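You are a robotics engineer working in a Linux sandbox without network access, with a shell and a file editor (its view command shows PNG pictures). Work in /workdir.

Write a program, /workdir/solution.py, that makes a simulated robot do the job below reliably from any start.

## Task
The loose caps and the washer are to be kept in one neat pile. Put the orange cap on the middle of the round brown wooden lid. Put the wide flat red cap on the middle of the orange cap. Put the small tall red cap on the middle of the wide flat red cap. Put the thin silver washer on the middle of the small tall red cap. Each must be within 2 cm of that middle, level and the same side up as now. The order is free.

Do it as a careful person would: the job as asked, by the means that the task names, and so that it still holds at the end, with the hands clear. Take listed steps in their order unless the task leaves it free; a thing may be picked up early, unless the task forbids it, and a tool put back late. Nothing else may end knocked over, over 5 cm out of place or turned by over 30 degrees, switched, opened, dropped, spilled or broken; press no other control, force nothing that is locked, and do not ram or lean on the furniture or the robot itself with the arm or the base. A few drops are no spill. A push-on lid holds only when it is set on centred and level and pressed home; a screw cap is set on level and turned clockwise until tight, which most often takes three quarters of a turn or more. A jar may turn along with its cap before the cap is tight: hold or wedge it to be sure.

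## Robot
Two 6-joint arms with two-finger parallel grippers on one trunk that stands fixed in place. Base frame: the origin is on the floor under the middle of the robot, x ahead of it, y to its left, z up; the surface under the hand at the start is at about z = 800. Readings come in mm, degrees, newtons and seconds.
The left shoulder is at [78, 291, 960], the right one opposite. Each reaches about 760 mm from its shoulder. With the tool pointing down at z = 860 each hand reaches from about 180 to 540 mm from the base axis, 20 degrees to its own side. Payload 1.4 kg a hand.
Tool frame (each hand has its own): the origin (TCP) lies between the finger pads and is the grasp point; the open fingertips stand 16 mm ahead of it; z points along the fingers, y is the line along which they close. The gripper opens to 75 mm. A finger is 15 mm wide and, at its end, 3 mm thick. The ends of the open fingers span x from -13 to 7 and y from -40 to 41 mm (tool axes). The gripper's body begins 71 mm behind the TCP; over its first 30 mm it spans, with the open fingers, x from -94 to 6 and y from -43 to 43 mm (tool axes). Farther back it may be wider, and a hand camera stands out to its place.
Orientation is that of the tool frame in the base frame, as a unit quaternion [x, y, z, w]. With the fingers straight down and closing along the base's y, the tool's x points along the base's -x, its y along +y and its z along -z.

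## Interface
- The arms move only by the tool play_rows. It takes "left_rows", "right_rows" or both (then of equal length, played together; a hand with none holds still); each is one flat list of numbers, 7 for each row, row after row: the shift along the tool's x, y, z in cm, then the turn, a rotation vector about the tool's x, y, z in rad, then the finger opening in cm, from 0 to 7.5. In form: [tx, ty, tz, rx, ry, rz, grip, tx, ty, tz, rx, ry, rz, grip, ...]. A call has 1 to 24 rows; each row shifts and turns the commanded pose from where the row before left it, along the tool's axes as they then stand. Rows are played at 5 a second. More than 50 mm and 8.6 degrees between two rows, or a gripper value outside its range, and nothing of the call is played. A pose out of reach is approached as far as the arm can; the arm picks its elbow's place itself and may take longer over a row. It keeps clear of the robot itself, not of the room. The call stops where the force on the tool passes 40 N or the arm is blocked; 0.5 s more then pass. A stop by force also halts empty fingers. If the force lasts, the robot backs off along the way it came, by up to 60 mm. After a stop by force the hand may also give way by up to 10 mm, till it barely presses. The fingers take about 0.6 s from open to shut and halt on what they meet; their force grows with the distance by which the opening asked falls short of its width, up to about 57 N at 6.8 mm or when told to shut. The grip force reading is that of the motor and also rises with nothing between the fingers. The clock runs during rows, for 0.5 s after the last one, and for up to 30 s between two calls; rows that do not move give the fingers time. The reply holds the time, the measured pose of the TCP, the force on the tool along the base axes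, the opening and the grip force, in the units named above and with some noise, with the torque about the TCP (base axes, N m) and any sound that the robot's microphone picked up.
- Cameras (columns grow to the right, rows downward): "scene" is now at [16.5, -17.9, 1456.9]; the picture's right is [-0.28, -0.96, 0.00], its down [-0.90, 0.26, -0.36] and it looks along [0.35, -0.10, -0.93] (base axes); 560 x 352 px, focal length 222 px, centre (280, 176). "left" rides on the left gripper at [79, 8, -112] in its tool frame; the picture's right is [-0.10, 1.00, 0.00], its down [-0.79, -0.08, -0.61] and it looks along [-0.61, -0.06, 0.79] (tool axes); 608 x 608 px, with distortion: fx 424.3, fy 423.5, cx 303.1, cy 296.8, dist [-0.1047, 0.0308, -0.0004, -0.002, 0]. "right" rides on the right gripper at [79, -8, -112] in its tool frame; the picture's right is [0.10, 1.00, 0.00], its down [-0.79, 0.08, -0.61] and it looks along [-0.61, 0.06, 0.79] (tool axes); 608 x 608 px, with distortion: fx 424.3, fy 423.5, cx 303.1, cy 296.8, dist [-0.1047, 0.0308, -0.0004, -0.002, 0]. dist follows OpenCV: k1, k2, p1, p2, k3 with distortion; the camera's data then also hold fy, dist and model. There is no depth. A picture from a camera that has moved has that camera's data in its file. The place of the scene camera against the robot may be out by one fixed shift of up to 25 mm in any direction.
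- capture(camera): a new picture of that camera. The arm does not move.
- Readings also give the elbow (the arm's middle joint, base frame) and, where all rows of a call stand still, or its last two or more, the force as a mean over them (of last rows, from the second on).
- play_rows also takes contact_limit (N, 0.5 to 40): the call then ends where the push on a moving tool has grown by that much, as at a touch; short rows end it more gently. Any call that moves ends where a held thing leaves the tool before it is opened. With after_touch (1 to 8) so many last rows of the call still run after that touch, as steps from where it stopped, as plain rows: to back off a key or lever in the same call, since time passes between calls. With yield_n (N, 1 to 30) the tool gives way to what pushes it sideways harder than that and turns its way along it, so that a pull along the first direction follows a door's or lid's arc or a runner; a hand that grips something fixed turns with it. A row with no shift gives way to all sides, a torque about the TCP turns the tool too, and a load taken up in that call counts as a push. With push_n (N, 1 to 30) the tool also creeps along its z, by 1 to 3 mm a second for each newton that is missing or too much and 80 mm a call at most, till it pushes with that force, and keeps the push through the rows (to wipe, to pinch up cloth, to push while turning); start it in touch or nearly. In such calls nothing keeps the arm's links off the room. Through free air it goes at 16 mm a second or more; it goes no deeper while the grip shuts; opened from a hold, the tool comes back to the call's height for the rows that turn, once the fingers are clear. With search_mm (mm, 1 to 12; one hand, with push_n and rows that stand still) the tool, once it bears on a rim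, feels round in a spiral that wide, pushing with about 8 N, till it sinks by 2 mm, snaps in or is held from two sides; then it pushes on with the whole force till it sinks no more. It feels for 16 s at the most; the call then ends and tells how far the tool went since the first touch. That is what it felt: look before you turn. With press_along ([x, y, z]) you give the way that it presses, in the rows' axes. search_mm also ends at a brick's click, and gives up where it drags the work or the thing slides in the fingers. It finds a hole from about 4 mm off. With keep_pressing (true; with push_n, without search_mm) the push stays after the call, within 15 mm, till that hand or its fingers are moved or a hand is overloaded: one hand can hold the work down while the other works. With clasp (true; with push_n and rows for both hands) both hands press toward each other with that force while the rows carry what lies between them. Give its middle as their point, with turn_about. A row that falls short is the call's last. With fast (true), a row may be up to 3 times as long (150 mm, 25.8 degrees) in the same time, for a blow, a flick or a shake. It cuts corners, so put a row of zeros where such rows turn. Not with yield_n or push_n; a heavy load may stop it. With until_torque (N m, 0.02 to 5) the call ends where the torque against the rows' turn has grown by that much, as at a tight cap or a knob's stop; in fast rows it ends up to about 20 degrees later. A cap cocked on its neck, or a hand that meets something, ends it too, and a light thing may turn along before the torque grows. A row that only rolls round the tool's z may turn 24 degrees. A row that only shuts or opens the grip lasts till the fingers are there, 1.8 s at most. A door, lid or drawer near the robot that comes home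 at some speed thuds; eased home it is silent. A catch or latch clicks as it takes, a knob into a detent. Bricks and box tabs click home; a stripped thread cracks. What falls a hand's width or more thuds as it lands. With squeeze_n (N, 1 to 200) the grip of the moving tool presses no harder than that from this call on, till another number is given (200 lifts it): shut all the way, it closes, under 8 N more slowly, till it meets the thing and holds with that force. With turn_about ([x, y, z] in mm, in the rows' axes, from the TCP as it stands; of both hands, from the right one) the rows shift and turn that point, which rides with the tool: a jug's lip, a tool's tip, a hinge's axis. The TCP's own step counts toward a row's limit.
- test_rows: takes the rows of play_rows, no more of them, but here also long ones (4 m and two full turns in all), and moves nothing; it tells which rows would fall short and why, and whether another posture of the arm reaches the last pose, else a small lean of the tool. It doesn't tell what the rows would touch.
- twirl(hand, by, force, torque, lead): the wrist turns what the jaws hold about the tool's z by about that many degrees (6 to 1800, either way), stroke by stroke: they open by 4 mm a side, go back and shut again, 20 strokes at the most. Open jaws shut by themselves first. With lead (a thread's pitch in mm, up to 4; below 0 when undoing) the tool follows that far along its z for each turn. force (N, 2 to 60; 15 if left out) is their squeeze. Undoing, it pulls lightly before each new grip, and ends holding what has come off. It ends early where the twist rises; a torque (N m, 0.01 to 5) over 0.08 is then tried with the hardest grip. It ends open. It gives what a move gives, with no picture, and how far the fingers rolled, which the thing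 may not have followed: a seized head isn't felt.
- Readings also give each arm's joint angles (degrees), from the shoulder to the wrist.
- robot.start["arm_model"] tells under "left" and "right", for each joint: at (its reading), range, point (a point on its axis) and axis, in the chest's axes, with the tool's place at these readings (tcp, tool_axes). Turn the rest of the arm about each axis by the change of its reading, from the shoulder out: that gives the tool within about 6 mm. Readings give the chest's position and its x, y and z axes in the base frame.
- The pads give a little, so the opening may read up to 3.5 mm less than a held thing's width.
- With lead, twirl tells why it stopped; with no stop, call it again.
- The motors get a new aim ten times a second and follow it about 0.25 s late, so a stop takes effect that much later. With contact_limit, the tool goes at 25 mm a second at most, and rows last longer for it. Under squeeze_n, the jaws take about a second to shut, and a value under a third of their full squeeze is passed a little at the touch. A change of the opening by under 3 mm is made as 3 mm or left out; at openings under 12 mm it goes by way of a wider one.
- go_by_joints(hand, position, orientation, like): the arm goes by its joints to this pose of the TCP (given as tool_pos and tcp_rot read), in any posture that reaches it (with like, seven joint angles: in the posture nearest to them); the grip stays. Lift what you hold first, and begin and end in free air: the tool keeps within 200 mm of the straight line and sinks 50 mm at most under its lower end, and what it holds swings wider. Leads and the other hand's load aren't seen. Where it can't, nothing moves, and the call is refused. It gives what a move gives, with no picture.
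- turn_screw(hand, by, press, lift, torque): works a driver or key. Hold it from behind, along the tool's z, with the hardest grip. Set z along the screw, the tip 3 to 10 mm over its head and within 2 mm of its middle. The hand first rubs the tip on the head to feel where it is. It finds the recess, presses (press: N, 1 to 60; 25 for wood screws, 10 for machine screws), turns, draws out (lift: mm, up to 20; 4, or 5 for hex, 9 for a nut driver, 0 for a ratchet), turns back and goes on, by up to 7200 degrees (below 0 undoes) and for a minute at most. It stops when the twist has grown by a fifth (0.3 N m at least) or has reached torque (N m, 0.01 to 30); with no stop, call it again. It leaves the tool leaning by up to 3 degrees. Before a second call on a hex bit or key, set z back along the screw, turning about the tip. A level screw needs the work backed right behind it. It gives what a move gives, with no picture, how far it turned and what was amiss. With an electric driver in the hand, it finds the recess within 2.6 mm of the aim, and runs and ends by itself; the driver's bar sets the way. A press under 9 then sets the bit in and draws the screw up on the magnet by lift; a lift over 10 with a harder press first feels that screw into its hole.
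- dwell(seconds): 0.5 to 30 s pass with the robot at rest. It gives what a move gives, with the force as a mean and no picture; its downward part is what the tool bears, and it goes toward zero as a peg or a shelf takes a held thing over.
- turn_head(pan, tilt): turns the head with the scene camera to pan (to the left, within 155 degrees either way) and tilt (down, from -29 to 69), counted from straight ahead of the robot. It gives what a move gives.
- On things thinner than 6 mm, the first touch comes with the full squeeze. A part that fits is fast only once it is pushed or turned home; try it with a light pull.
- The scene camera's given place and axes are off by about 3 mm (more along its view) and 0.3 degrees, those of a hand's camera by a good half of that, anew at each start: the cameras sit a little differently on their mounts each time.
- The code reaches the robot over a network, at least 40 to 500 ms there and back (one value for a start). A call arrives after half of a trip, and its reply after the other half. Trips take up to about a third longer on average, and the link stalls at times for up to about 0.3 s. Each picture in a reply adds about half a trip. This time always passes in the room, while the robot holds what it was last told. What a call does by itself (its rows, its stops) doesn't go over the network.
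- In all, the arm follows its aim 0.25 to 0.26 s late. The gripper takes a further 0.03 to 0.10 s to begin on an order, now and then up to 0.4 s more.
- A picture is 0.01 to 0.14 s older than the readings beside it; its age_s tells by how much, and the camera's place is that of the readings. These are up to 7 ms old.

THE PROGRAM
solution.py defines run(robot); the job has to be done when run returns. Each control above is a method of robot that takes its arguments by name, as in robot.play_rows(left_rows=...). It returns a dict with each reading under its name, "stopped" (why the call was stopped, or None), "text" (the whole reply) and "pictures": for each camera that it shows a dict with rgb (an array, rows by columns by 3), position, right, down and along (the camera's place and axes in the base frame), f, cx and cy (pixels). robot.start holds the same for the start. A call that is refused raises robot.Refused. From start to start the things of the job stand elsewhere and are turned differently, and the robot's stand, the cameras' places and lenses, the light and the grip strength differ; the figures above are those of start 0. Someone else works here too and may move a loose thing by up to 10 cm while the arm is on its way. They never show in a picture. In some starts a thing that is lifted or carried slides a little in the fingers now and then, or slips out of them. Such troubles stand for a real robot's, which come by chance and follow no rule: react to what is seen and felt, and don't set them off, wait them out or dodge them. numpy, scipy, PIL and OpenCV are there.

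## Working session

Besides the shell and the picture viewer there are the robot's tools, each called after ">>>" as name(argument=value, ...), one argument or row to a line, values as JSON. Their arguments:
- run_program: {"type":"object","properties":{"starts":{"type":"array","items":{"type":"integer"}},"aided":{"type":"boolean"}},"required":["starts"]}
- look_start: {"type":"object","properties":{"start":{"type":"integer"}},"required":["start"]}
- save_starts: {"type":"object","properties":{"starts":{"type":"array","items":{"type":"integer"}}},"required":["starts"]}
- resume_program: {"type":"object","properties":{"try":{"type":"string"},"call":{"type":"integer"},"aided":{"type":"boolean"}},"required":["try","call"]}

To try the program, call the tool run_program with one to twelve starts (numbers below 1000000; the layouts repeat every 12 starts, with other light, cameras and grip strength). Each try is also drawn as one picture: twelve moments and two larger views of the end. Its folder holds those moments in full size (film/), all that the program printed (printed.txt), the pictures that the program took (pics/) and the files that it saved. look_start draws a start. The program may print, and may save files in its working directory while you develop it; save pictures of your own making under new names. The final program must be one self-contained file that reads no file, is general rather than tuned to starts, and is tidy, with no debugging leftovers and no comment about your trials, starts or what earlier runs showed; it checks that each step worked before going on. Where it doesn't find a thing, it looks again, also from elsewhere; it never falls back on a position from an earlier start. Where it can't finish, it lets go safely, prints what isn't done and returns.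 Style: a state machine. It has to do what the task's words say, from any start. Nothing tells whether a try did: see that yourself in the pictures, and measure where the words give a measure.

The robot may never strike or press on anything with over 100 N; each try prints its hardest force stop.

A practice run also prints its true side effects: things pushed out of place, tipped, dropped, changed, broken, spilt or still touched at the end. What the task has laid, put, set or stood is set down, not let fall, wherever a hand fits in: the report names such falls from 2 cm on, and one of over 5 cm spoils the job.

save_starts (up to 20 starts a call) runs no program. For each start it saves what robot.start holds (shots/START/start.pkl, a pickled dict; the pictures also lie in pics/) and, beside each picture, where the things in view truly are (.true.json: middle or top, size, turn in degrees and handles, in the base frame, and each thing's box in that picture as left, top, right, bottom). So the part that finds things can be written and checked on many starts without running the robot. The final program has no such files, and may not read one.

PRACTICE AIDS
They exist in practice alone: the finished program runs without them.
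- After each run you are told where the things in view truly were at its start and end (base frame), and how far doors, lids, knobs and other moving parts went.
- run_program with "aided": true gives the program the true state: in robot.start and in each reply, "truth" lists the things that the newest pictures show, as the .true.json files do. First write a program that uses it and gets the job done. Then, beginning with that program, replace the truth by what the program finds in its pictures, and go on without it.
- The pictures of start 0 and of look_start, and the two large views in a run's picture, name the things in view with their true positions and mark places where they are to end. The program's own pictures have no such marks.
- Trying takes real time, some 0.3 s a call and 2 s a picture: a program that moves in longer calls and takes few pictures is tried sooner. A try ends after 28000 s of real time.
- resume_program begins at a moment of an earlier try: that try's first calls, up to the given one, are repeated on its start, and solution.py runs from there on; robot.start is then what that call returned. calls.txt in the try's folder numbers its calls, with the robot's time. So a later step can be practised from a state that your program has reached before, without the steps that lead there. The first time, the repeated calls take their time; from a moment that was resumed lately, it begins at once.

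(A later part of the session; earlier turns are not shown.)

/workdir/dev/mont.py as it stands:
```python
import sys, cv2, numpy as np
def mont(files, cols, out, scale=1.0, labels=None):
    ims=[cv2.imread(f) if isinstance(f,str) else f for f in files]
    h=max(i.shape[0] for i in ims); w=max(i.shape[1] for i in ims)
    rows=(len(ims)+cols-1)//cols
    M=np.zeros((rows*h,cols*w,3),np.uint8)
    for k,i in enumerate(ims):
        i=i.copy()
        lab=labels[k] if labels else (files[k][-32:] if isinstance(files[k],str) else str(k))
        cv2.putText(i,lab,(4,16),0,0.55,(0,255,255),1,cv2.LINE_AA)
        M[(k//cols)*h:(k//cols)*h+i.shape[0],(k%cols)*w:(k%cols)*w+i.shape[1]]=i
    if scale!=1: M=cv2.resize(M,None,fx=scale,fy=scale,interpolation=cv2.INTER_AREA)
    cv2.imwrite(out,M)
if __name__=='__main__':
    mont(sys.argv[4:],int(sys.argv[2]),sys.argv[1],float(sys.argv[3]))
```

View /workdir/dev/m1.png

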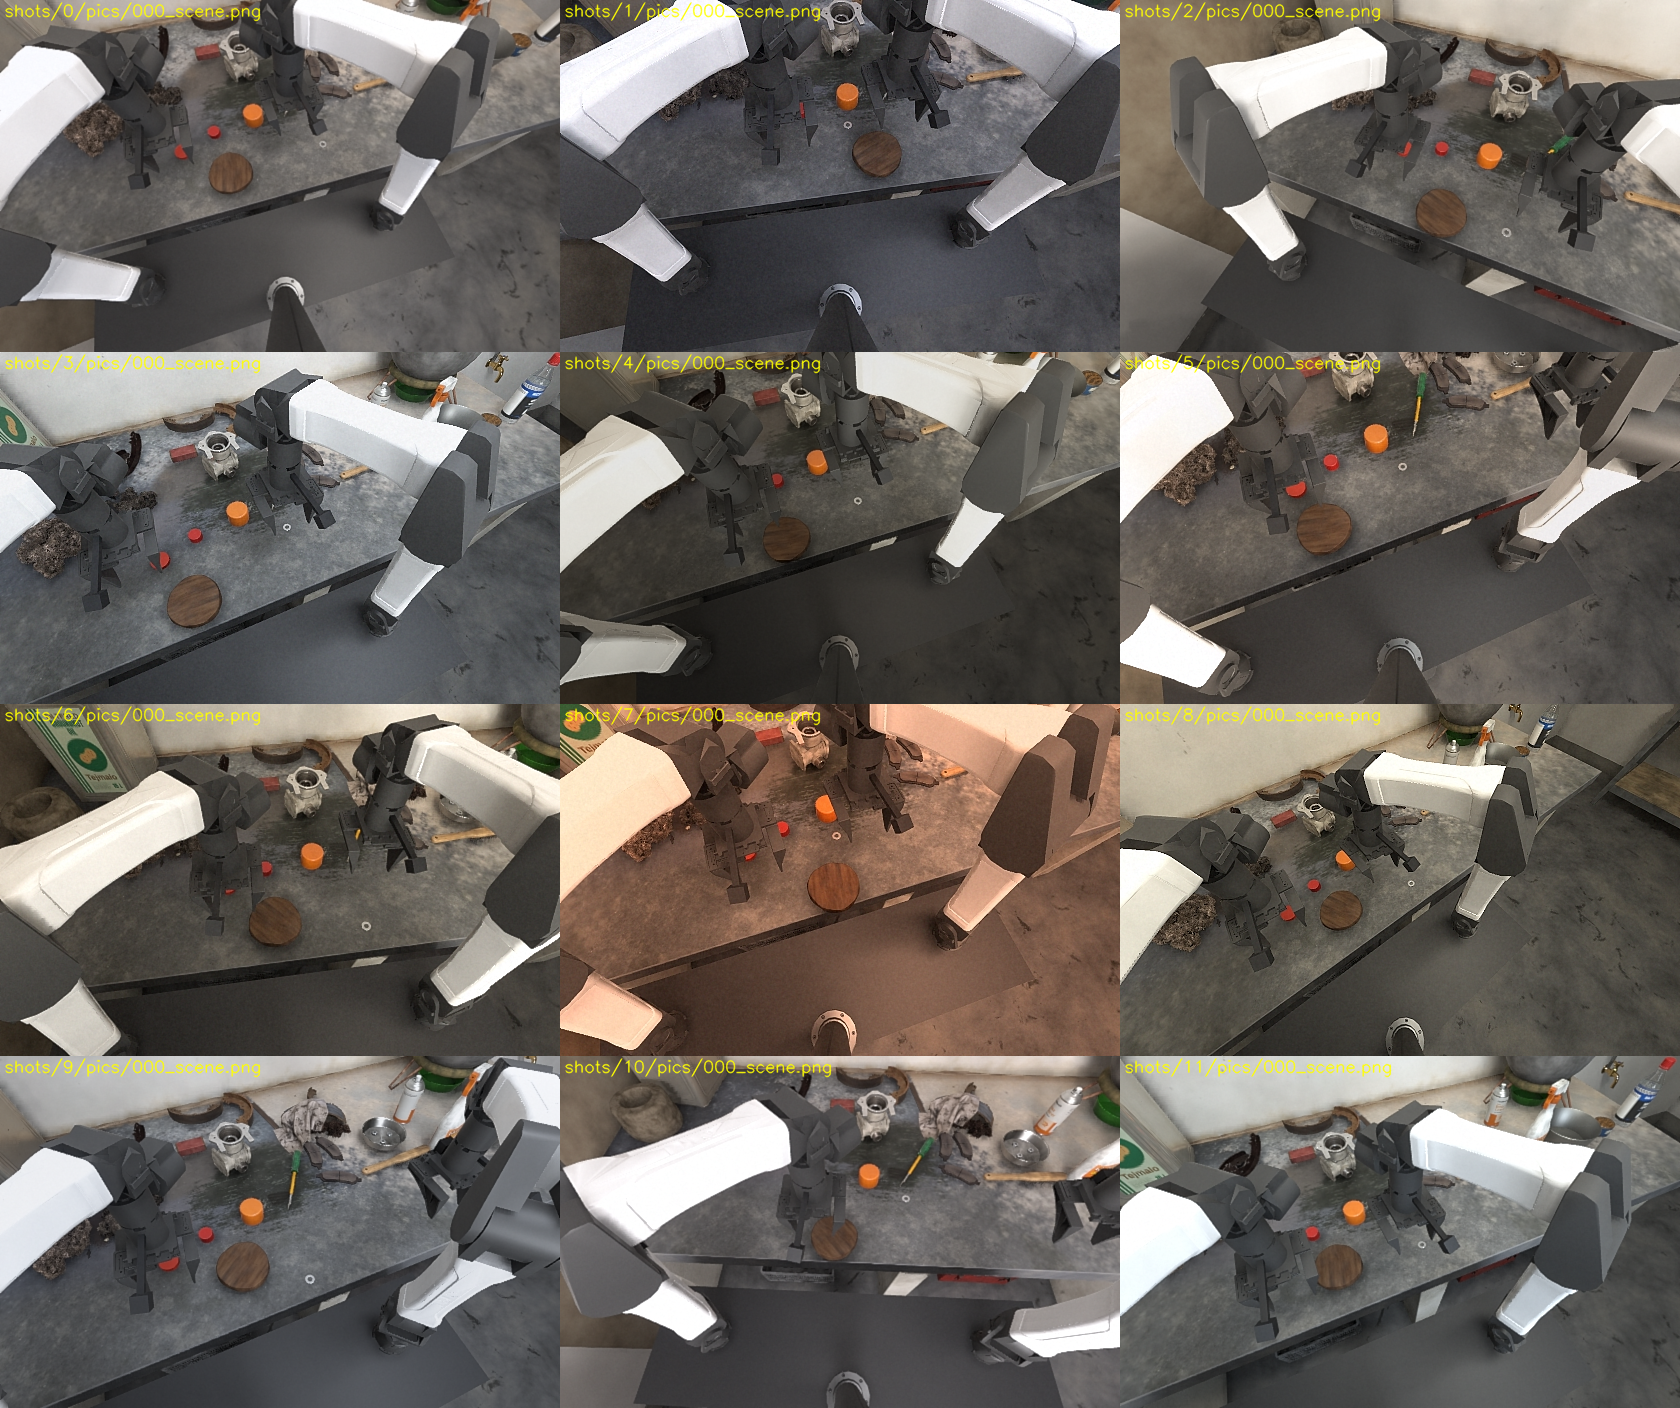

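View /workdir/dev/m2.png

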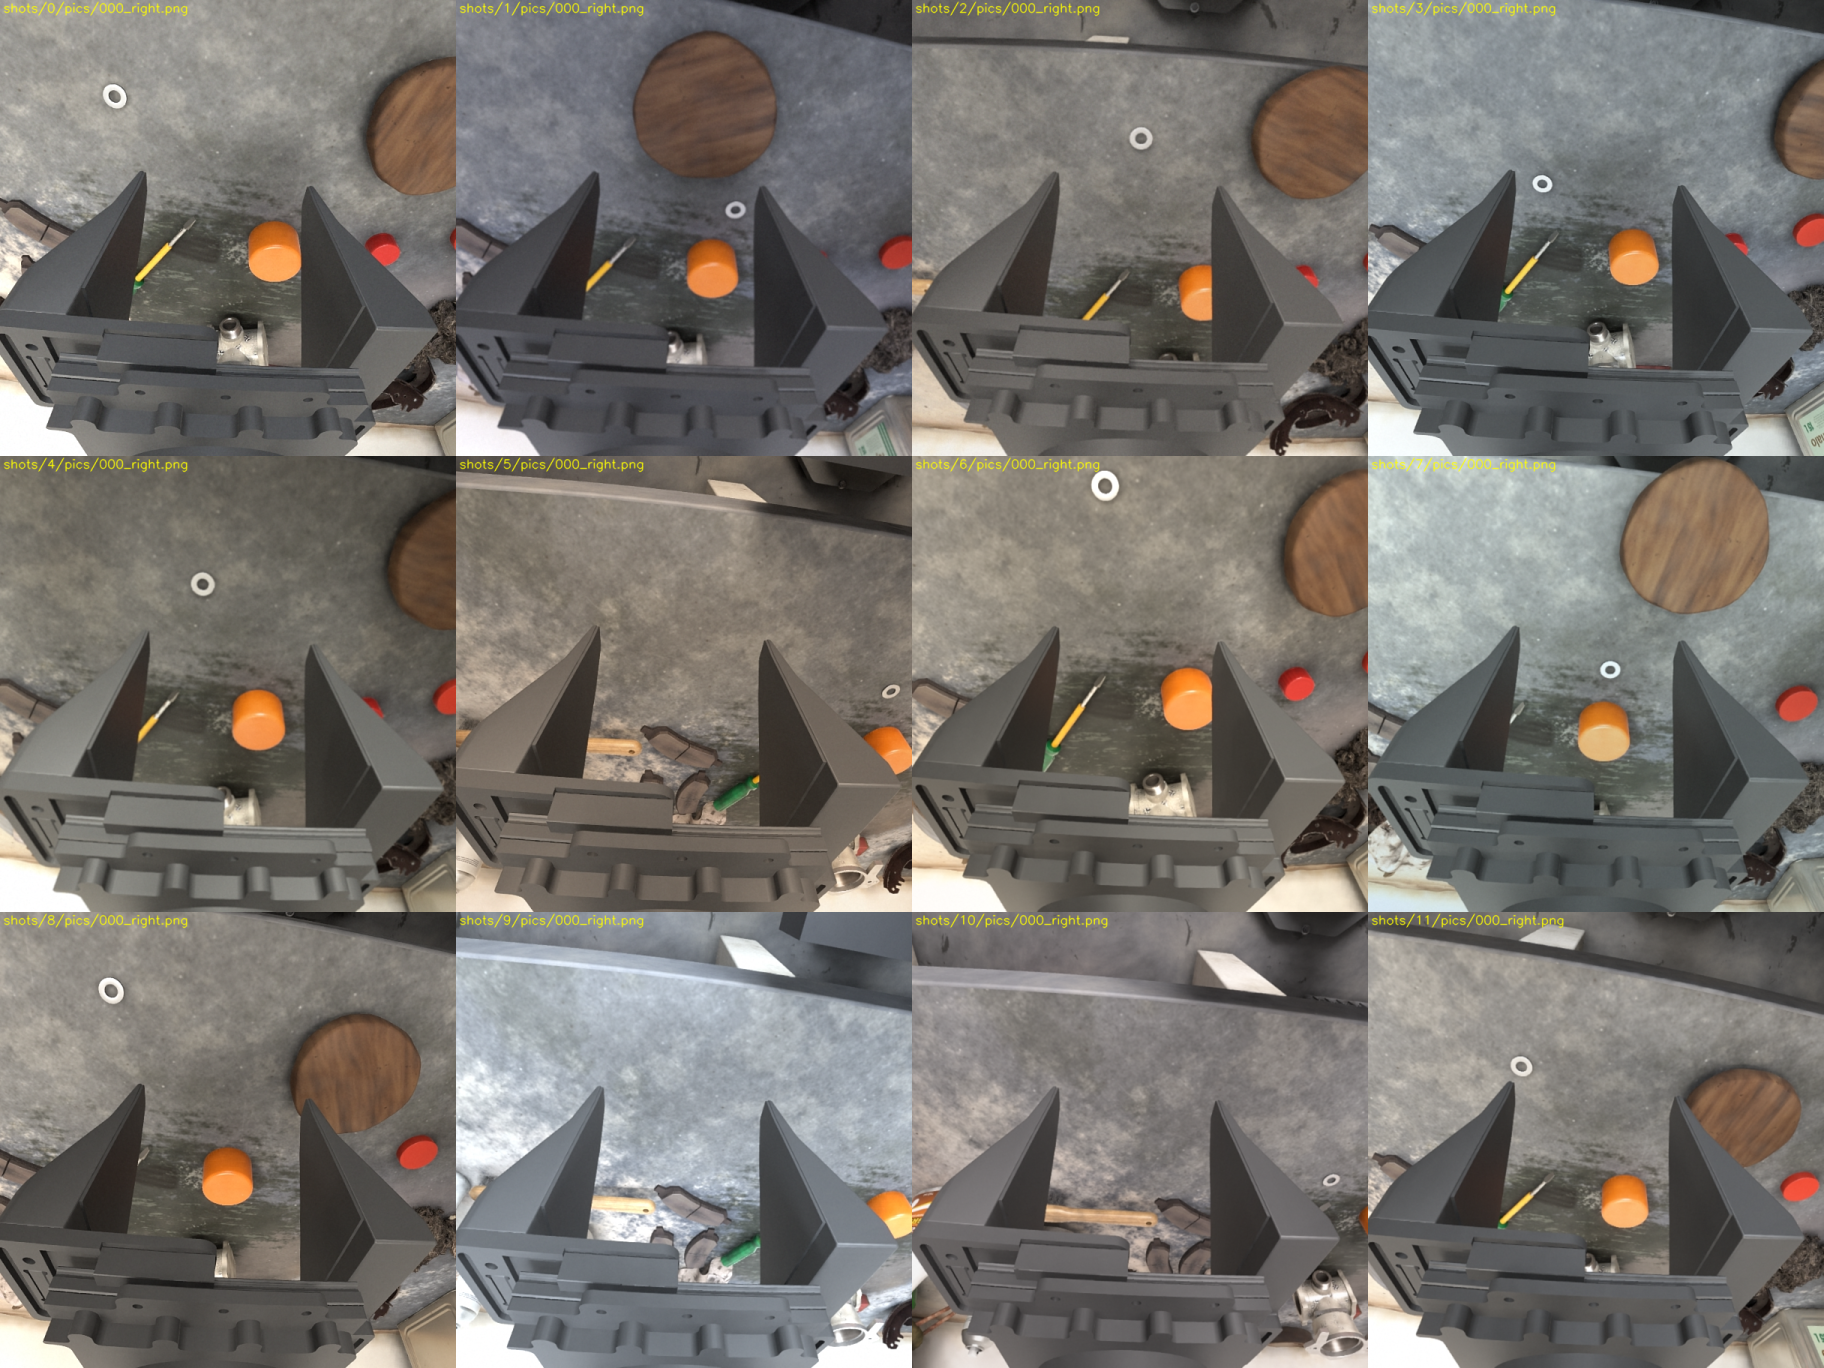

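```bash
cd /workdir; cat > solution.py <<'E'
import numpy as np, pickle, time
from scipy.spatial.transform import Rotation as Rot
LOG=[]
def keep(tag,r,pics=True):
    d={k:v for k,v in r.items() if k!='pictures'}
    d['pictures']={c:dict(p) for c,p in r.get('pictures',{}).items()} if pics else {}
    d['tag']=tag; LOG.append(d)
def run(robot):
    s=robot.start; keep('start',s)
    h='right'
    P=np.array(s[h+'_tool_pos']); R=Rot.from_quat(s[h+'_tcp_rot'])
    st={'P':P,'R':R}
    def go(p,r,g=7.5,step=40,hold=0,**kw):
        p=np.array(p,float)
        dr=(st['R'].inv()*r).as_rotvec()
        n=int(max(1,np.ceil(np.linalg.norm(p-st['P'])/step),np.ceil(np.linalg.norm(dr)/0.13)))
        rows=[];Rc=st['R']
        for i in range(n):
            rows+=list(Rc.inv().apply((p-st['P'])/n)/10)+list(dr/n)+[g]
            Rc=Rc*Rot.from_rotvec(dr/n)
        rows+=[0,0,0,0,0,0,g]*hold
        t0=time.time()
        o=robot.play_rows(**{h+'_rows':[float(x) for x in rows]},**kw)
        st['P']=p;st['R']=r
        m=np.array(o[h+'_tool_pos']); e=np.degrees((Rot.from_quat(o[h+'_tcp_rot'])*r.inv()).as_rotvec())
        print('t',o['t'],'cmd',p.round(1),'err',(m-p).round(1),'rot',e.round(1),'F',o[h+'_contact_force'],'w',o[h+'_grip_width'],o['stopped'],list(o.get('pictures',{})),round(time.time()-t0,1))
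        o['cmd']=(p,r.as_quat())
        return o
    D=Rot.from_quat([0,1,0,0])
    o=go([309,-124,1002],D); print(o['text']); keep('a',o)
    o=robot.capture(camera='right'); print(o['text']); keep('cap',o)
    for p in ([350,-124,1002],[350,-70,1002],[400,-70,960],[400,-120,960],[342,-246,900],[342,-246,860]):
        o=go(p,D); keep('m',o)
        if not o.get('pictures'): keep('cap',robot.capture(camera='right'))
    p=np.array([342,-246,860.])
    for d in ([2,0,0],)*4+([-2,0,0],)*4+([0,2,0],)*4+([0,-2,0],)*4+([0,0,-2],)*4+([0,0,2],)*4:
        p=p+d; o=go(p,D); keep('s',o,False)
    o=robot.dwell(seconds=2); print(o['text'])
    o=go([342,-246,840],D,4.0); keep('m',o)
    if not o.get('pictures'): keep('cap',robot.capture(camera='right'))
    o=go([342,-246,790],D,4.0,step=5,contact_limit=3); keep('m',o); print(o['text'])
    if not o.get('pictures'): keep('cap',robot.capture(camera='right'))
    o=robot.play_rows(right_rows=[0,0,0,0,0,0,4.0]*3); print(o['text'])
    o=robot.play_rows(right_rows=[0,0,-3,0,0,0,4.0]*1); print(o['text'])
    pickle.dump(LOG,open('log.pkl','wb'))
E
```

```text
(no output)
```

>>> run_program(
  starts=[0],
  aided=true,
)

```text
start 0: the program ran to its end; ended at 41 s after 45 calls; force stops 0; side effects: none; picture: runs/002_start0/film.png
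truly, at the start (base frame, mm): lid middle [500.0, -50.0, 823.0], turned -90.0 degrees; wooden lid middle [315.0, 65.0, 819.0], turned 80.0 degrees; tin cap middle [440.0, 200.0, 806.0], turned -90.0 degrees; lid middle [480.0, 90.0, 811.0], turned -90.0 degrees; washer middle [342.0, -246.0, 801.0], turned 25.0 degrees; brake pad middle [538.0, -355.0, 806.0], turned -120.0 degrees; screwdriver middle [581.0, -216.0, 810.0], turned 150.0 degrees; oily cotton waste middle [639.0, 273.0, 819.0]; flanged cup middle [711.0, -65.0, 905.0], turned -82.0 degrees; valve body middle [711.0, -65.0, 841.0], turned -70.0 degrees
truly, at the end (base frame, mm): lid middle [500.0, -50.0, 823.0], turned -90.0 degrees; wooden lid middle [315.0, 65.0, 819.0], turned 80.0 degrees; tin cap middle [440.0, 200.0, 806.0], turned -90.0 degrees; lid middle [480.0, 90.0, 811.0], turned -90.0 degrees; washer middle [342.0, -246.0, 801.0], turned 25.0 degrees; brake pad middle [538.0, -355.0, 806.0], turned -120.0 degrees; screwdriver middle [581.0, -216.0, 810.0], turned 150.0 degrees; brake pad middle [665.0, -328.0, 806.0], turned 173.0 degrees; brake pad middle [672.0, -392.0, 806.0], turned -168.0 degrees; wire brush middle [515.0, -550.0, 820.0], turned -86.0 degrees; oily cotton waste middle [639.0, 273.0, 819.0]; flanged cup middle [711.0, -65.0, 905.0], turned -82.0 degrees; valve body middle [711.0, -65.0, 841.0], turned -70.0 degrees; steel parts dish middle [640.0, -580.0, 821.0], turned -90.0 degrees
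_contact_force: [-0.6, 0.2, -0.2]
left_torque: [0.0, 0.01, -0.02]
left_grip_width: 75.1
left_grip_force: 0.1
left_joint angles: [26.7, 8.2, 0.0, 90.8, 80.9, 90.0, 26.6]
left_elbow: [111.0, 273.9, 1221.1]
right_tool_pos: [343.0, -254.5, 819.4]
right_tcp_rot: [0.0, 1.0, -0.001, 0.005]
right_contact_force: [-0.7, 0.9, 0.6]
right_torque: [-0.04, 0.03, 0.04]
right_grip_width: 40.0
right_grip_force: 0.1
right_joint angles: [8.0, 22.3, 0.0, 116.3, 40.8, 90.1, 8.0]
right_elbow: [179.0, -283.0, 1203.9]
right joints allow a turn about the tool's z of: [110.0, -130.0]
chest position: [0.2, -0.0, 959.9]
chest axes: [[1.0, 0.0, 0.0], [0.0, 1.0, 0.0], [0.0, 0.0, 1.0]]
head pan, tilt: [-16.0, 68.8]
stopped in row 7 (right hand): the force on the tool changed by as much as was asked; the commanded pose now lies on the row's line, as far along as the tool got
t: 40.2
left_tool_pos: [292.6, 160.6, 1001.9]
left_tcp_rot: [0.002, 1.0, 0.0, 0.001]
left_contact_force: [0.1, 0.4, 0.3]
left_mean force: [-0.32, 0.12, 0.0]
left_torque: [-0.03, -0.01, -0.01]
left_grip_width: 75.1
left_grip_force: 0.1
left_joint angles: [26.7, 8.2, 0.0, 90.8, 80.9, 90.0, 26.6]
left_elbow: [111.0, 273.9, 1221.1]
right_tool_pos: [342.6, -254.8, 819.4]
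right_tcp_rot: [0.001, 1.0, -0.001, 0.005]
right_contact_force: [-1.8, 0.2, 0.4]
right_mean force: [-1.3, 0.05, 0.52]
right_torque: [-0.01, -0.03, -0.03]
right_grip_width: 40.0
right_grip_force: 0.0
right_joint angles: [8.0, 22.3, 0.0, 116.2, 40.9, 90.1, 8.0]
right_elbow: [179.0, -283.0, 1203.9]
right joints allow a turn about the tool's z of: [110.0, -130.0]
chest position: [0.2, -0.0, 959.9]
chest axes: [[1.0, 0.0, 0.0], [0.0, 1.0, 0.0], [0.0, 0.0, 1.0]]
head pan, tilt: [-16.0, 68.8]
t: 41.2
left_tool_pos: [292.6, 160.6, 1001.9]
left_tcp_rot: [0.002, 1.0, 0.0, 0.001]
left_contact_force: [-0.2, -0.3, 0.2]
left_torque: [-0.02, 0.01, -0.05]
left_grip_width: 75.1
left_grip_force: 0.1
left_joint angles: [26.7, 8.2, 0.0, 90.8, 80.9, 90.0, 26.6]
left_elbow: [111.0, 273.9, 1221.1]
right_tool_pos: [340.2, -254.8, 845.0]
right_tcp_rot: [0.0, 1.0, -0.002, -0.006]
right_contact_force: [1.2, 0.6, -2.7]
right_torque: [-0.03, -0.06, 0.0]
right_grip_width: 40.0
right_grip_force: 0.2
right_joint angles: [8.0, 20.0, 0.0, 113.0, 47.6, 90.1, 8.0]
right_elbow: [169.0, -285.0, 1207.8]
right joints allow a turn about the tool's z of: [110.0, -130.0]
chest position: [0.2, -0.0, 959.9]
chest axes: [[1.0, 0.0, 0.0], [0.0, 1.0, 0.0], [0.0, 0.0, 1.0]]
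head pan, tilt: [-16.0, 68.8]
```

```bash
cd /workdir; ls -R runs/002_start0 | head -80; grep -v '^left_\|^chest\|^head\|^right_\|^right j\|^t:' runs/002_start0/printed.txt | cut -c1-220; head -20 runs/002_start0/calls.txt | cut -c1-200
```

```text
runs/002_start0:
calls.txt
film
film.png
log.pkl
pics
printed.txt
solution.py

runs/002_start0/film:
00_0s.png
01_5s.png
02_5s.png
03_11s.png
04_17s.png
05_22s.png
06_22s.png
07_28s.png
08_35s.png
09_40s.png
10_40s.png
11_41s.png

runs/002_start0/pics:
000_left.json
000_left.png
000_right.json
000_right.png
000_scene.json
000_scene.png
002_right.json
002_right.png
004_right.json
004_right.png
006_right.json
006_right.png
009_right.json
009_right.png
011_right.json
011_right.png
013_right.json
013_right.png
015_right.json
015_right.png
047_right.json
047_right.png
049_right.json
049_right.png
t 0.9 cmd [ 309. -124. 1002.] err [-0.3 -0.4  0.5] rot [ 0.2 -0.1  0.2] F [1.4, 0.1, -0.2] w 75.1 None [] 0.6
taken
t 2.3 cmd [ 350. -124. 1002.] err [-1.9  1.7  2. ] rot [ 0.2 -0.5  0. ] F [-7.2, -1.8, -3.1] w 75.1 None [] 0.7
t 3.8 cmd [ 350.  -70. 1002.] err [  0.5 -10.2  -1.3] rot [ 0.5 -0.5  0.2] F [-1.9, -1.8, -1.0] w 75.1 None [] 0.7
t 5.3 cmd [400. -70. 960.] err [-2.9 -7.5  1.9] rot [ 0.5 -0.5 -0.1] F [-11.7, -5.0, -3.3] w 75.1 None [] 0.6
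t 6.7 cmd [ 400. -120.  960.] err [ 0.  -7.8 -3.8] rot [-0.1  0.3 -0.1] F [5.1, 2.8, 1.4] w 75.1 None [] 0.8
t 8.6 cmd [ 342. -246.  900.] err [ 1.3 -9.9 -3.7] rot [-0.2  0.1 -0.1] F [6.0, 2.3, 0.6] w 75.1 None [] 0.9
t 9.9 cmd [ 342. -246.  860.] err [  2.6 -10.1   1.6] rot [-0.1 -1.1 -0.1] F [1.5, 1.0, 1.0] w 75.1 None [] 0.6
t 11.2 cmd [ 344. -246.  860.] err [ -1.1 -10.3  -0.6] rot [-0.1 -0.6 -0.1] F [-3.2, -0.5, 0.5] w 75.1 None [] 0.5
t 12.1 cmd [ 346. -246.  860.] err [ -1.6 -10.2  -1.3] rot [-0.1 -0.6 -0.1] F [-3.8, 0.2, 1.4] w 75.1 None [] 0.6
t 13.0 cmd [ 348. -246.  860.] err [-1.6 -9.7 -1.6] rot [-0.1 -0.6 -0.1] F [-3.5, -0.6, -0.2] w 75.1 None [] 0.6
t 13.9 cmd [ 350. -246.  860.] err [-1.6 -9.1 -1.5] rot [-0.1 -0.6  0. ] F [-6.0, -0.7, 0.4] w 75.1 None [] 0.7
t 14.8 cmd [ 348. -246.  860.] err [ 0.6 -9.4 -1.3] rot [-0.1 -0.7 -0.1] F [-0.7, 0.1, 1.2] w 75.1 None [] 0.6
t 15.8 cmd [ 346. -246.  860.] err [ 1.6 -9.5 -1.8] rot [-0.1 -0.6  0. ] F [1.1, 0.0, 0.6] w 75.1 None [] 0.5
t 16.7 cmd [ 344. -246.  860.] err [  0.4 -10.2  -3.3] rot [-0.2 -0.1 -0.1] F [5.2, 2.0, 0.2] w 75.1 None [] 0.5
t 17.6 cmd [ 342. -246.  860.] err [ -1.3 -10.2  -4.9] rot [-0.2  0.3  0. ] F [3.8, 0.6, -0.9] w 75.1 None [] 0.6
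t 18.6 cmd [ 342. -244.  860.] err [ -1.7 -10.9  -4.7] rot [-0.2  0.3  0.1] F [3.4, -0.3, -1.2] w 75.1 None [] 0.5
t 19.5 cmd [ 342. -242.  860.] err [ -1.6 -11.2  -4.9] rot [-0.2  0.3  0.1] F [1.3, -1.2, -1.1] w 75.1 None [] 0.5
t 20.4 cmd [ 342. -240.  860.] err [ -2.3 -11.3  -4.8] rot [-0.2  0.3  0. ] F [-1.4, -1.3, -1.5] w 75.1 None [] 0.8
t 21.3 cmd [ 342. -238.  860.] err [ -2.5 -11.7  -4.6] rot [-0.2  0.3  0.1] F [-1.4, -2.0, -1.8] w 75.1 None [] 0.7
t 22.3 cmd [ 342. -240.  860.] err [ -2.3 -10.2  -4.6] rot [-0.2  0.3  0. ] F [-0.3, 0.1, -1.6] w 75.1 None [] 0.5
t 23.2 cmd [ 342. -242.  860.] err [-1.8 -9.3 -4.8] rot [-0.2  0.3 -0.1] F [0.1, 0.8, -0.9] w 75.1 None [] 0.7
t 24.1 cmd [ 342. -244.  860.] err [-1.8 -8.2 -4.6] rot [-0.2  0.3 -0.1] F [0.8, 1.5, -1.5] w 75.1 None [] 0.5
t 25.1 cmd [ 342. -246.  860.] err [-1.5 -8.7 -4.6] rot [-0.2  0.3 -0.1] F [1.5, 1.1, -1.3] w 75.1 None [] 0.5
t 26.0 cmd [ 342. -246.  858.] err [-0.8 -8.7 -2.8] rot [-0.2  0.1 -0.1] F [1.7, 1.0, -1.0] w 75.1 None [] 0.5
t 26.9 cmd [ 342. -246.  856.] err [ 1.1 -8.8 -1.1] rot [-0.1 -0.2 -0.1] F [2.1, 1.8, -0.6] w 75.1 None [] 0.5
t 27.8 cmd [ 342. -246.  854.] err [ 1.3 -8.6 -0.7] rot [-0.1 -0.5 -0.1] F [-0.9, 1.4, -0.1] w 75.1 None [] 0.5
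t 28.8 cmd [ 342. -246.  852.] err [ 1.7 -8.6  0.8] rot [-0.1 -0.6 -0.1] F [0.1, 0.6, 1.3] w 75.1 None [] 0.6
t 29.7 cmd [ 342. -246.  854.] err [ 1.4 -8.9 -1.2] rot [-0.1 -0.6 -0.1] F [1.8, 1.5, 0.0] w 75.1 None [] 0.4
t 30.6 cmd [ 342. -246.  856.] err [ 0.6 -8.9 -2.9] rot [-0.1 -0.3 -0.1] F [1.4, 0.6, -0.5] w 75.1 None [] 0.5
t 31.6 cmd [ 342. -246.  858.] err [-0.8 -9.1 -4.6] rot [-0.2 -0.1 -0.1] F [0.1, 1.3, -1.7] w 75.1 None [] 0.4
t 32.5 cmd [ 342. -246.  860.] err [-2.5 -9.4 -5.8] rot [-0.2  0.2 -0.1] F [-0.2, -0.2, -1.7] w 75.1 None [] 0.4
t 36.1 cmd [ 342. -246.  840.] err [ 1.8 -9.   3. ] rot [ 0.  -1.1 -0.1] F [0.0, 1.1, 2.1] w 40.0 None [] 0.7
t 38.6 cmd [ 342. -246.  790.] err [ 1.  -8.5 29.4] rot [-0.1 -0.6  0. ] F [-0.7, 0.9, 0.6] w 40.0 stopped in row 7 (right hand): the force on the tool changed by as much as was asked; the commanded pose now lies on the 
stopped in row 7 (right hand): the force on the tool changed by as much as was asked; the commanded pose now lies on the row's line, as far along as the tool got
1 0.9 s play_rows
2 1.1 s capture
3 2.3 s play_rows
4 2.5 s capture
5 3.8 s play_rows
6 4.0 s capture
7 5.3 s play_rows
8 5.5 s capture
9 6.7 s play_rows
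10 6.9 s capture
11 8.6 s play_rows
12 8.8 s capture
13 9.9 s play_rows
14 10.1 s capture
15 11.2 s play_rows
16 12.1 s play_rows
17 13.0 s play_rows
18 13.9 s play_rows
19 14.8 s play_rows
20 15.8 s play_rows
```

```bash
cd /workdir; python3 - <<'E'
import pickle
L=pickle.load(open('runs/002_start0/log.pkl','rb'))
for d in L[1:9]:
    print(d['tag'],[k for k in d if not k.startswith(('left','right'))],[l for l in d['text'].split('\n') if not l.startswith(('left_','right_','chest','head'))])
print(L[2]['truth'])
E
python3 dev/mont.py dev/m1.png 3 0.9 runs/002_start0/pics/0{06,11,13,15,47,49}_right.png
```

```text
a ['stopped', 'text', 't', 'chest position', 'chest axes', 'head pan, tilt', 'truth', 'cmd', 'pictures', 'tag'] ['t: 0.9', "right joints allow a turn about the tool's z of: [90.0, -160.0]"]
cap ['stopped', 'text', 'taken', 'truth', 'pictures', 'tag'] ['taken']
m ['stopped', 'text', 't', 'chest position', 'chest axes', 'head pan, tilt', 'truth', 'cmd', 'pictures', 'tag'] ['t: 2.3', "right joints allow a turn about the tool's z of: [90.0, -150.0]"]
cap ['stopped', 'text', 'taken', 'truth', 'pictures', 'tag'] ['taken']
m ['stopped', 'text', 't', 'chest position', 'chest axes', 'head pan, tilt', 'truth', 'cmd', 'pictures', 'tag'] ['t: 3.8', 'right hand out of reach, approached as far as the arm can: row 2 (row 2: joint 4 at its end (1 is at the shoulder); short by 10.0 mm and 0.0 degrees)', "right joints allow a turn about the tool's z of: [80.0, -10.0]"]
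cap ['stopped', 'text', 'taken', 'truth', 'pictures', 'tag'] ['taken']
m ['stopped', 'text', 't', 'chest position', 'chest axes', 'head pan, tilt', 'truth', 'cmd', 'pictures', 'tag'] ['t: 5.3', "right joints allow a turn about the tool's z of: [90.0, -150.0]"]
cap ['stopped', 'text', 'taken', 'truth', 'pictures', 'tag'] ['taken']
[{'name': 'lid', 'centre': [500.0, -50.0, 823.0], 'size': [66.0, 66.0, 46.0], 'yaw': -90.0, 'tilt': 0, 'foot_top_z': [800.0, 845.0]}, {'name': 'wooden lid', 'centre': [315.0, 65.0, 819.0], 'size': [130.0, 130.0, 38.0], 'yaw': 80.0, 'tilt': 0, 'foot_top_z': [800.0, 838.0]}, {'name': 'tin cap', 'centre': [440.0, 200.0, 806.0], 'size': [53.0, 53.0, 12.0], 'yaw': -90.0, 'tilt': 0, 'foot_top_z': [800.0, 812.0]}, {'name': 'lid', 'centre': [480.0, 90.0, 811.0], 'size': [40.0, 40.0, 22.0], 'yaw': -90.0, 'tilt': 0, 'foot_top_z': [800.0, 822.0]}, {'name': 'washer', 'centre': [342.0, -246.0, 801.0], 'size': [24.0, 24.0, 3.0], 'yaw': 25.0, 'tilt': 0, 'foot_top_z': [800.0, 803.0]}, {'name': 'brake pad', 'centre': [538.0, -355.0, 806.0], 'size': [144.0, 48.0, 12.0], 'yaw': -120.0, 'tilt': 0, 'foot_top_z': [800.0, 812.0]}, {'name': 'screwdriver', 'centre': [581.0, -216.0, 810.0], 'size': [246.0, 21.0, 24.0], 'yaw': 150.0, 'tilt': 30, 'foot_top_z': [794.0, 827.0]}, {'name': 'oily cotton waste', 'centre': [639.0, 273.0, 819.0], 'corners': [[725.0, 254.0, 815.0], [605.0, 351.0, 815.0], [558.0, 278.0, 815.0], [674.0, 180.0, 814.0]], 'top_z': 852.0}, {'name': 'flanged cup', 'centre': [711.0, -65.0, 905.0], 'size': [128.0, 104.0, 56.0], 'yaw': -82.0, 'tilt': 7, 'foot_top_z': [869.0, 941.0]}, {'name': 'valve body', 'centre': [711.0, -65.0, 841.0], 'size': [96.0, 102.0, 86.0], 'yaw': -70.0, 'tilt': 7, 'foot_top_z': [792.0, 890.0]}]
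```

View /workdir/dev/m1.png

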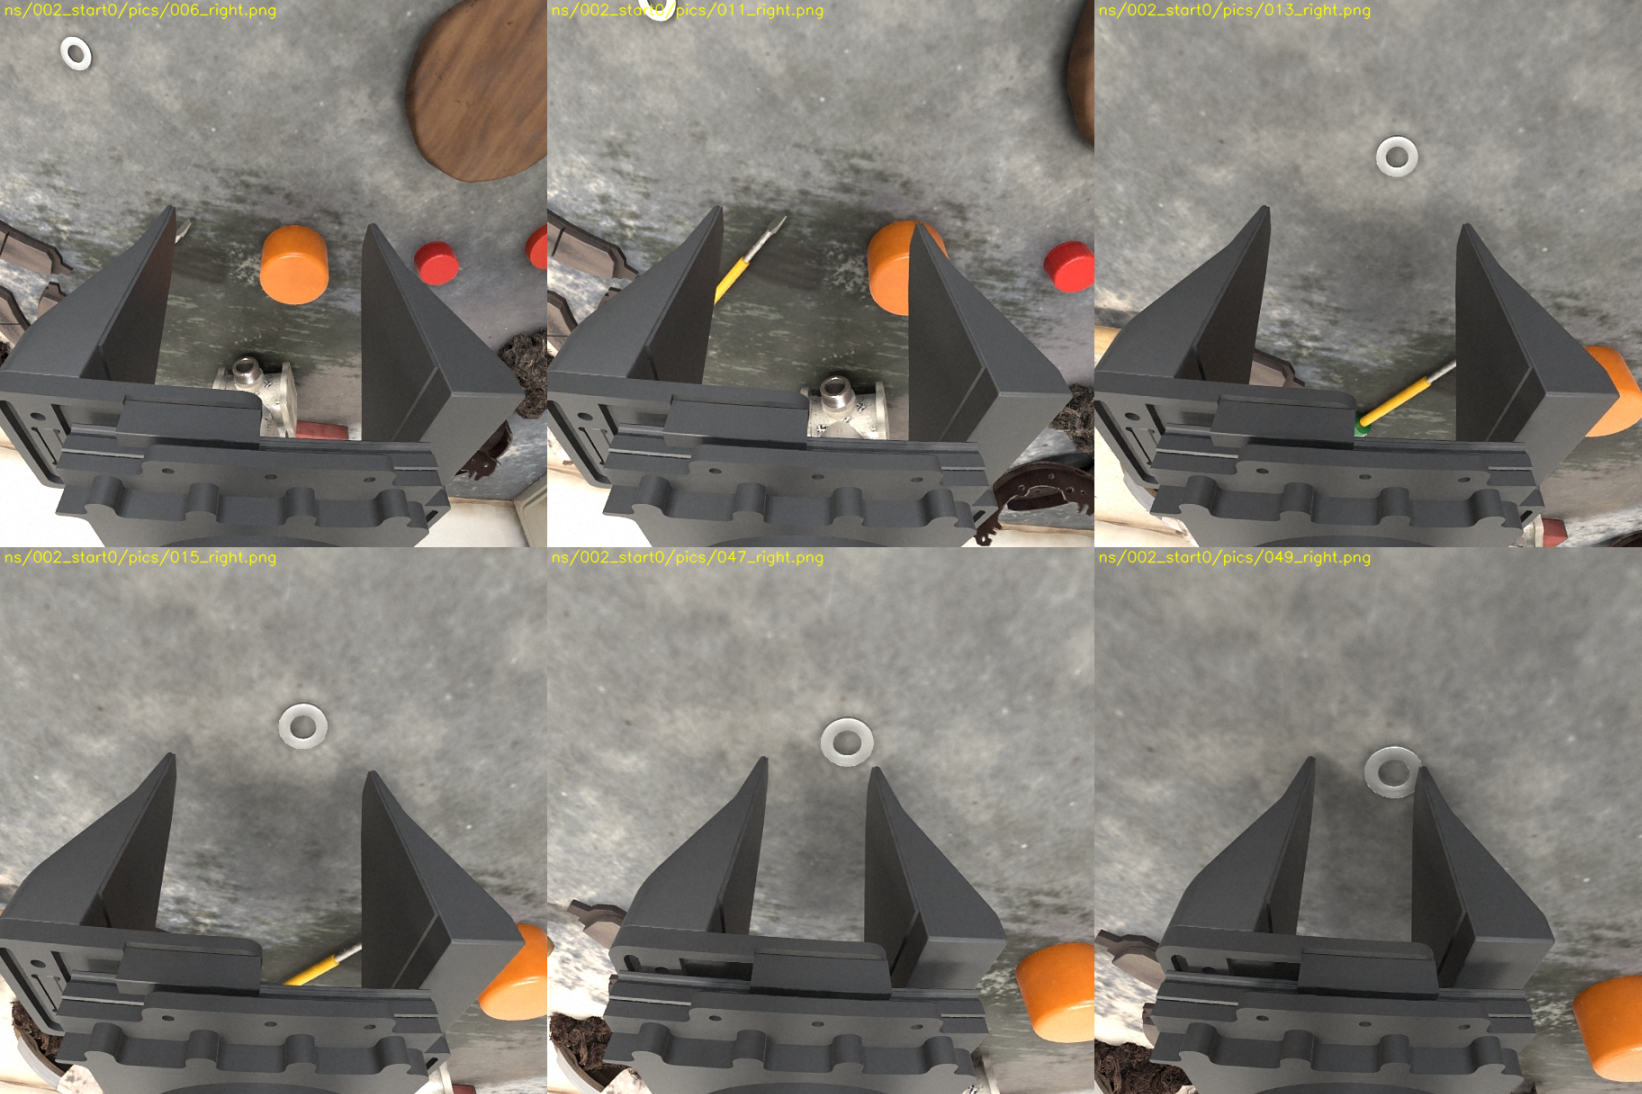

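```bash
cd /workdir; cat > dev/common.py <<'E'
import numpy as np, cv2, pickle, json
from scipy.spatial.transform import Rotation as Rot
def Kd(p):
    K=np.array([[p['f'],0,p['cx']],[0,p.get('fy',p['f']),p['cy']],[0,0,1.]])
    return K,np.array(p.get('dist',np.zeros(5)),float)
def camR(p):
    R=np.array([p['right'],p['down'],p['along']],float).T
    u,_,v=np.linalg.svd(R); return u@v
def rays(p,uv):
    K,d=Kd(p)
    x=cv2.undistortPointsIter(np.asarray(uv,float).reshape(-1,1,2),K,d,None,None,(3,30,1e-9)).reshape(-1,2)
    return np.c_[x,np.ones(len(x))]
def proj(p,Xc):
    K,d=Kd(p); x=Xc[...,0]/Xc[...,2]; y=Xc[...,1]/Xc[...,2]; r2=x*x+y*y
    k=1+d[0]*r2+d[1]*r2*r2+d[4]*r2**3
    return np.stack([K[0,0]*(x*k+2*d[2]*x*y+d[3]*(r2+2*x*x))+K[0,2],K[1,1]*(y*k+d[2]*(r2+2*y*y)+2*d[3]*x*y)+K[1,2]],-1)
E
python3 - <<'E'
import sys; sys.path.insert(0,'dev')
from common import *
out=[]
for i in range(20):
    s=pickle.load(open(f'shots/{i}/start.pkl','rb'))
    for h in ('left','right'):
        p=s['pictures'][h]; R=Rot.from_quat(s[h+'_tcp_rot']).as_matrix()
        t=R.T@(p['position']-np.array(s[h+'_tool_pos'])); Rc=R.T@camR(p)
        if i<6: print(i,h,t.round(1),np.degrees(Rot.from_matrix(Rc).as_rotvec()).round(2),p['f'],p['cx'],p['cy'],p['dist'])
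s=pickle.load(open(f'shots/0/start.pkl','rb'))
h='right'
p=s['pictures'][h]; R=Rot.from_quat(s[h+'_tcp_rot']).as_matrix()
t=R.T@(p['position']-np.array(s[h+'_tool_pos'])); Rc=R.T@camR(p)
ims=[]
for y in (-37.5,37.5):
    X,Z=np.meshgrid(np.arange(-70,30,0.2),np.arange(-70,30,0.2))
    P=np.stack([X,np.full_like(X,y),Z],-1)
    uv=proj(p,(P-t)@Rc).astype(np.float32)
    im=cv2.remap(p['rgb'],uv[...,0],uv[...,1],cv2.INTER_CUBIC)
    im=np.clip((im/255.)**0.6*255,0,255).astype(np.uint8)
    for v in range(-70,30,10):
        k=int((v+70)*5); c=(255,0,0) if v==0 else (0,160,0)
        im[k,::3]=c; im[::3,k]=c
    ims.append(im)
cv2.imwrite('dev/m1.png',np.hstack(ims)[...,::-1])
E
```

```text
0 left [  80.3    9.4 -112.6] [-28.43 -31.37  91.77] 424.3 303.1 296.8 [-0.1047  0.0308 -0.0004 -0.002   0.    ]
0 right [  78.2   -7.4 -114.3] [-30.48 -27.76  81.1 ] 424.3 303.1 296.8 [-0.1047  0.0308 -0.0004 -0.002   0.    ]
1 left [  79.6    6.4 -112.6] [-28.48 -31.18  91.66] 424.3 303.1 296.8 [-0.1047  0.0308 -0.0004 -0.002   0.    ]
1 right [  79.3   -7.5 -113.4] [-30.68 -27.68  81.02] 424.3 303.1 296.8 [-0.1047  0.0308 -0.0004 -0.002   0.    ]
2 left [  79.1    9.2 -112.7] [-28.32 -31.37  91.76] 424.3 303.1 296.8 [-0.1047  0.0308 -0.0004 -0.002   0.    ]
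2 right [  78.6   -7.4 -113.8] [-30.48 -27.65  81.17] 424.3 303.1 296.8 [-0.1047  0.0308 -0.0004 -0.002   0.    ]
3 left [  78.     6.7 -112.5] [-28.54 -31.3   91.76] 424.3 303.1 296.8 [-0.1047  0.0308 -0.0004 -0.002   0.    ]
3 right [  79.1   -7.7 -113.4] [-30.59 -27.66  81.06] 424.3 303.1 296.8 [-0.1047  0.0308 -0.0004 -0.002   0.    ]
4 left [  78.     9.3 -112.6] [-28.32 -31.23  91.69] 424.3 303.1 296.8 [-0.1047  0.0308 -0.0004 -0.002   0.    ]
4 right [  78.6   -7.9 -114.3] [-30.46 -27.59  81.13] 424.3 303.1 296.8 [-0.1047  0.0308 -0.0004 -0.002   0.    ]
5 left [  80.3    6.6 -112.6] [-28.43 -31.35  91.76] 424.3 303.1 296.8 [-0.1047  0.0308 -0.0004 -0.002   0.    ]
5 right [  79.5   -7.5 -114. ] [-30.5  -27.72  81.05] 424.3 303.1 296.8 [-0.1047  0.0308 -0.0004 -0.002   0.    ]
```

View /workdir/dev/m1.png

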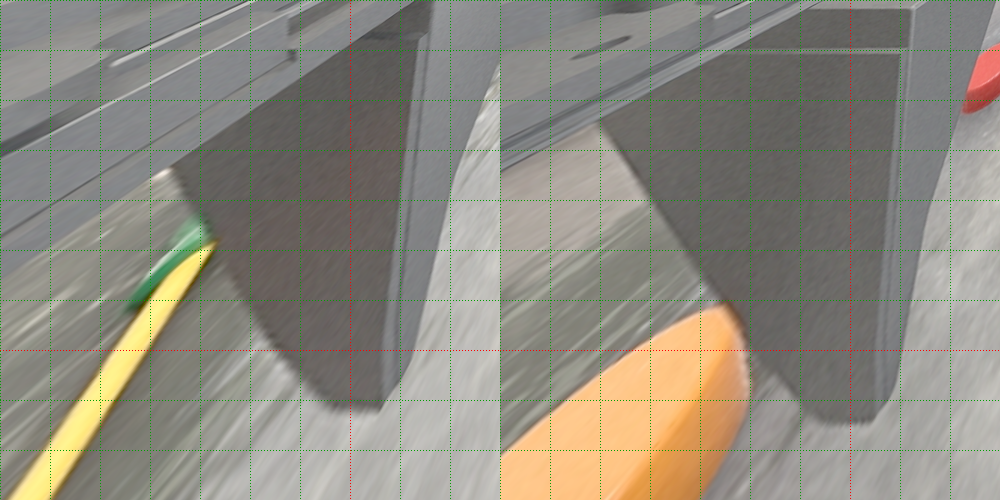

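```bash
cd /workdir; python3 - <<'E'
import sys; sys.path.insert(0,'dev')
from common import *
for h in ('left','right'):
    ims=[];T=[];RR=[]
    for i in range(20):
        s=pickle.load(open(f'shots/{i}/start.pkl','rb'))
        p=s['pictures'][h]; R=Rot.from_quat(s[h+'_tcp_rot']).as_matrix()
        T.append(R.T@(p['position']-np.array(s[h+'_tool_pos']))); RR.append(np.degrees(Rot.from_matrix(R.T@camR(p)).as_rotvec()))
        g=cv2.cvtColor(p['rgb'],cv2.COLOR_RGB2GRAY).astype(np.float32)
        ims.append(g)
    print(h,np.mean(T,0).round(2),np.std(T,0).round(2),np.mean(RR,0).round(2),np.std(RR,0).round(2))
    ref=ims[0]
    for i in range(1,20):
        o=[]
        for (u,v) in ((150,560),(430,560),(300,530)):
            a=cv2.GaussianBlur(ref,(0,0),1)-cv2.GaussianBlur(ref,(0,0),5); b=cv2.GaussianBlur(ims[i],(0,0),1)-cv2.GaussianBlur(ims[i],(0,0),5)
            m=cv2.matchTemplate(b[v-38:v+38,u-58:u+58],a[v-30:v+30,u-50:u+50],cv2.TM_CCOEFF_NORMED)
            _,mx,_,l=cv2.minMaxLoc(m); o.append((l[0]-8,l[1]-8,round(mx,2)))
        if i<9: print(i,o,T[i].round(1))
    cv2.imwrite(f'dev/mean_{h}.png',np.clip(np.mean([g/g[520:600,200:400].mean() for g in ims],0)*90,0,255).astype(np.uint8))
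E
python3 dev/mont.py dev/m1.png 2 1 dev/mean_left.png dev/mean_right.png
```

```text
left [  79.09    7.72 -112.67] [1.   1.29 0.15] [-28.44 -31.33  91.72] [0.05 0.07 0.05]
1 [(8, 1, 0.46), (8, 1, 0.83), (8, 3, 0.81)] [  79.6    6.4 -112.6]
2 [(1, -8, 0.68), (-8, -8, 0.18), (-5, -8, 0.68)] [  79.1    9.2 -112.7]
3 [(-1, 4, 0.73), (3, 6, 0.95), (1, 6, 0.96)] [  78.     6.7 -112.5]
4 [(6, -6, 0.74), (-4, -8, 0.36), (2, -4, 0.54)] [  78.     9.3 -112.6]
5 [(0, -8, 0.6), (-8, -8, 0.24), (-6, -7, 0.56)] [  80.3    6.6 -112.6]
6 [(3, -7, 0.72), (-1, -8, 0.57), (2, -8, 0.75)] [  79.7    6.5 -112.7]
7 [(-3, -6, 0.79), (-8, -7, 0.22), (-8, -6, 0.9)] [  77.2    8.7 -112.6]
8 [(1, -8, 0.74), (0, -8, 0.85), (0, -8, 0.74)] [  79.7    8.2 -112.6]
right [  78.89   -7.73 -113.82] [0.47 0.33 0.32] [-30.57 -27.68  81.08] [0.07 0.08 0.04]
1 [(-6, -1, 0.94), (-7, -1, 0.82), (-8, -1, 0.85)] [  79.3   -7.5 -113.4]
2 [(6, -8, 0.52), (-4, -8, 0.55), (0, -8, 0.58)] [  78.6   -7.4 -113.8]
3 [(0, 6, 0.96), (8, 4, 0.76), (6, 5, 0.87)] [  79.1   -7.7 -113.4]
4 [(7, 4, 0.44), (8, 1, 0.4), (8, 7, 0.32)] [  78.6   -7.9 -114.3]
5 [(-8, 8, 0.53), (7, 4, 0.57), (2, 6, 0.45)] [  79.5   -7.5 -114. ]
6 [(6, -8, 0.67), (-3, -6, 0.44), (0, -8, 0.44)] [  78.8   -7.3 -114.1]
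7 [(8, -8, 0.16), (8, -8, 0.78), (8, -8, 0.8)] [  78.3   -8.3 -114. ]
8 [(-4, 3, 0.96), (-2, 2, 0.98), (-3, 2, 0.93)] [  78.6   -7.8 -113.2]
```

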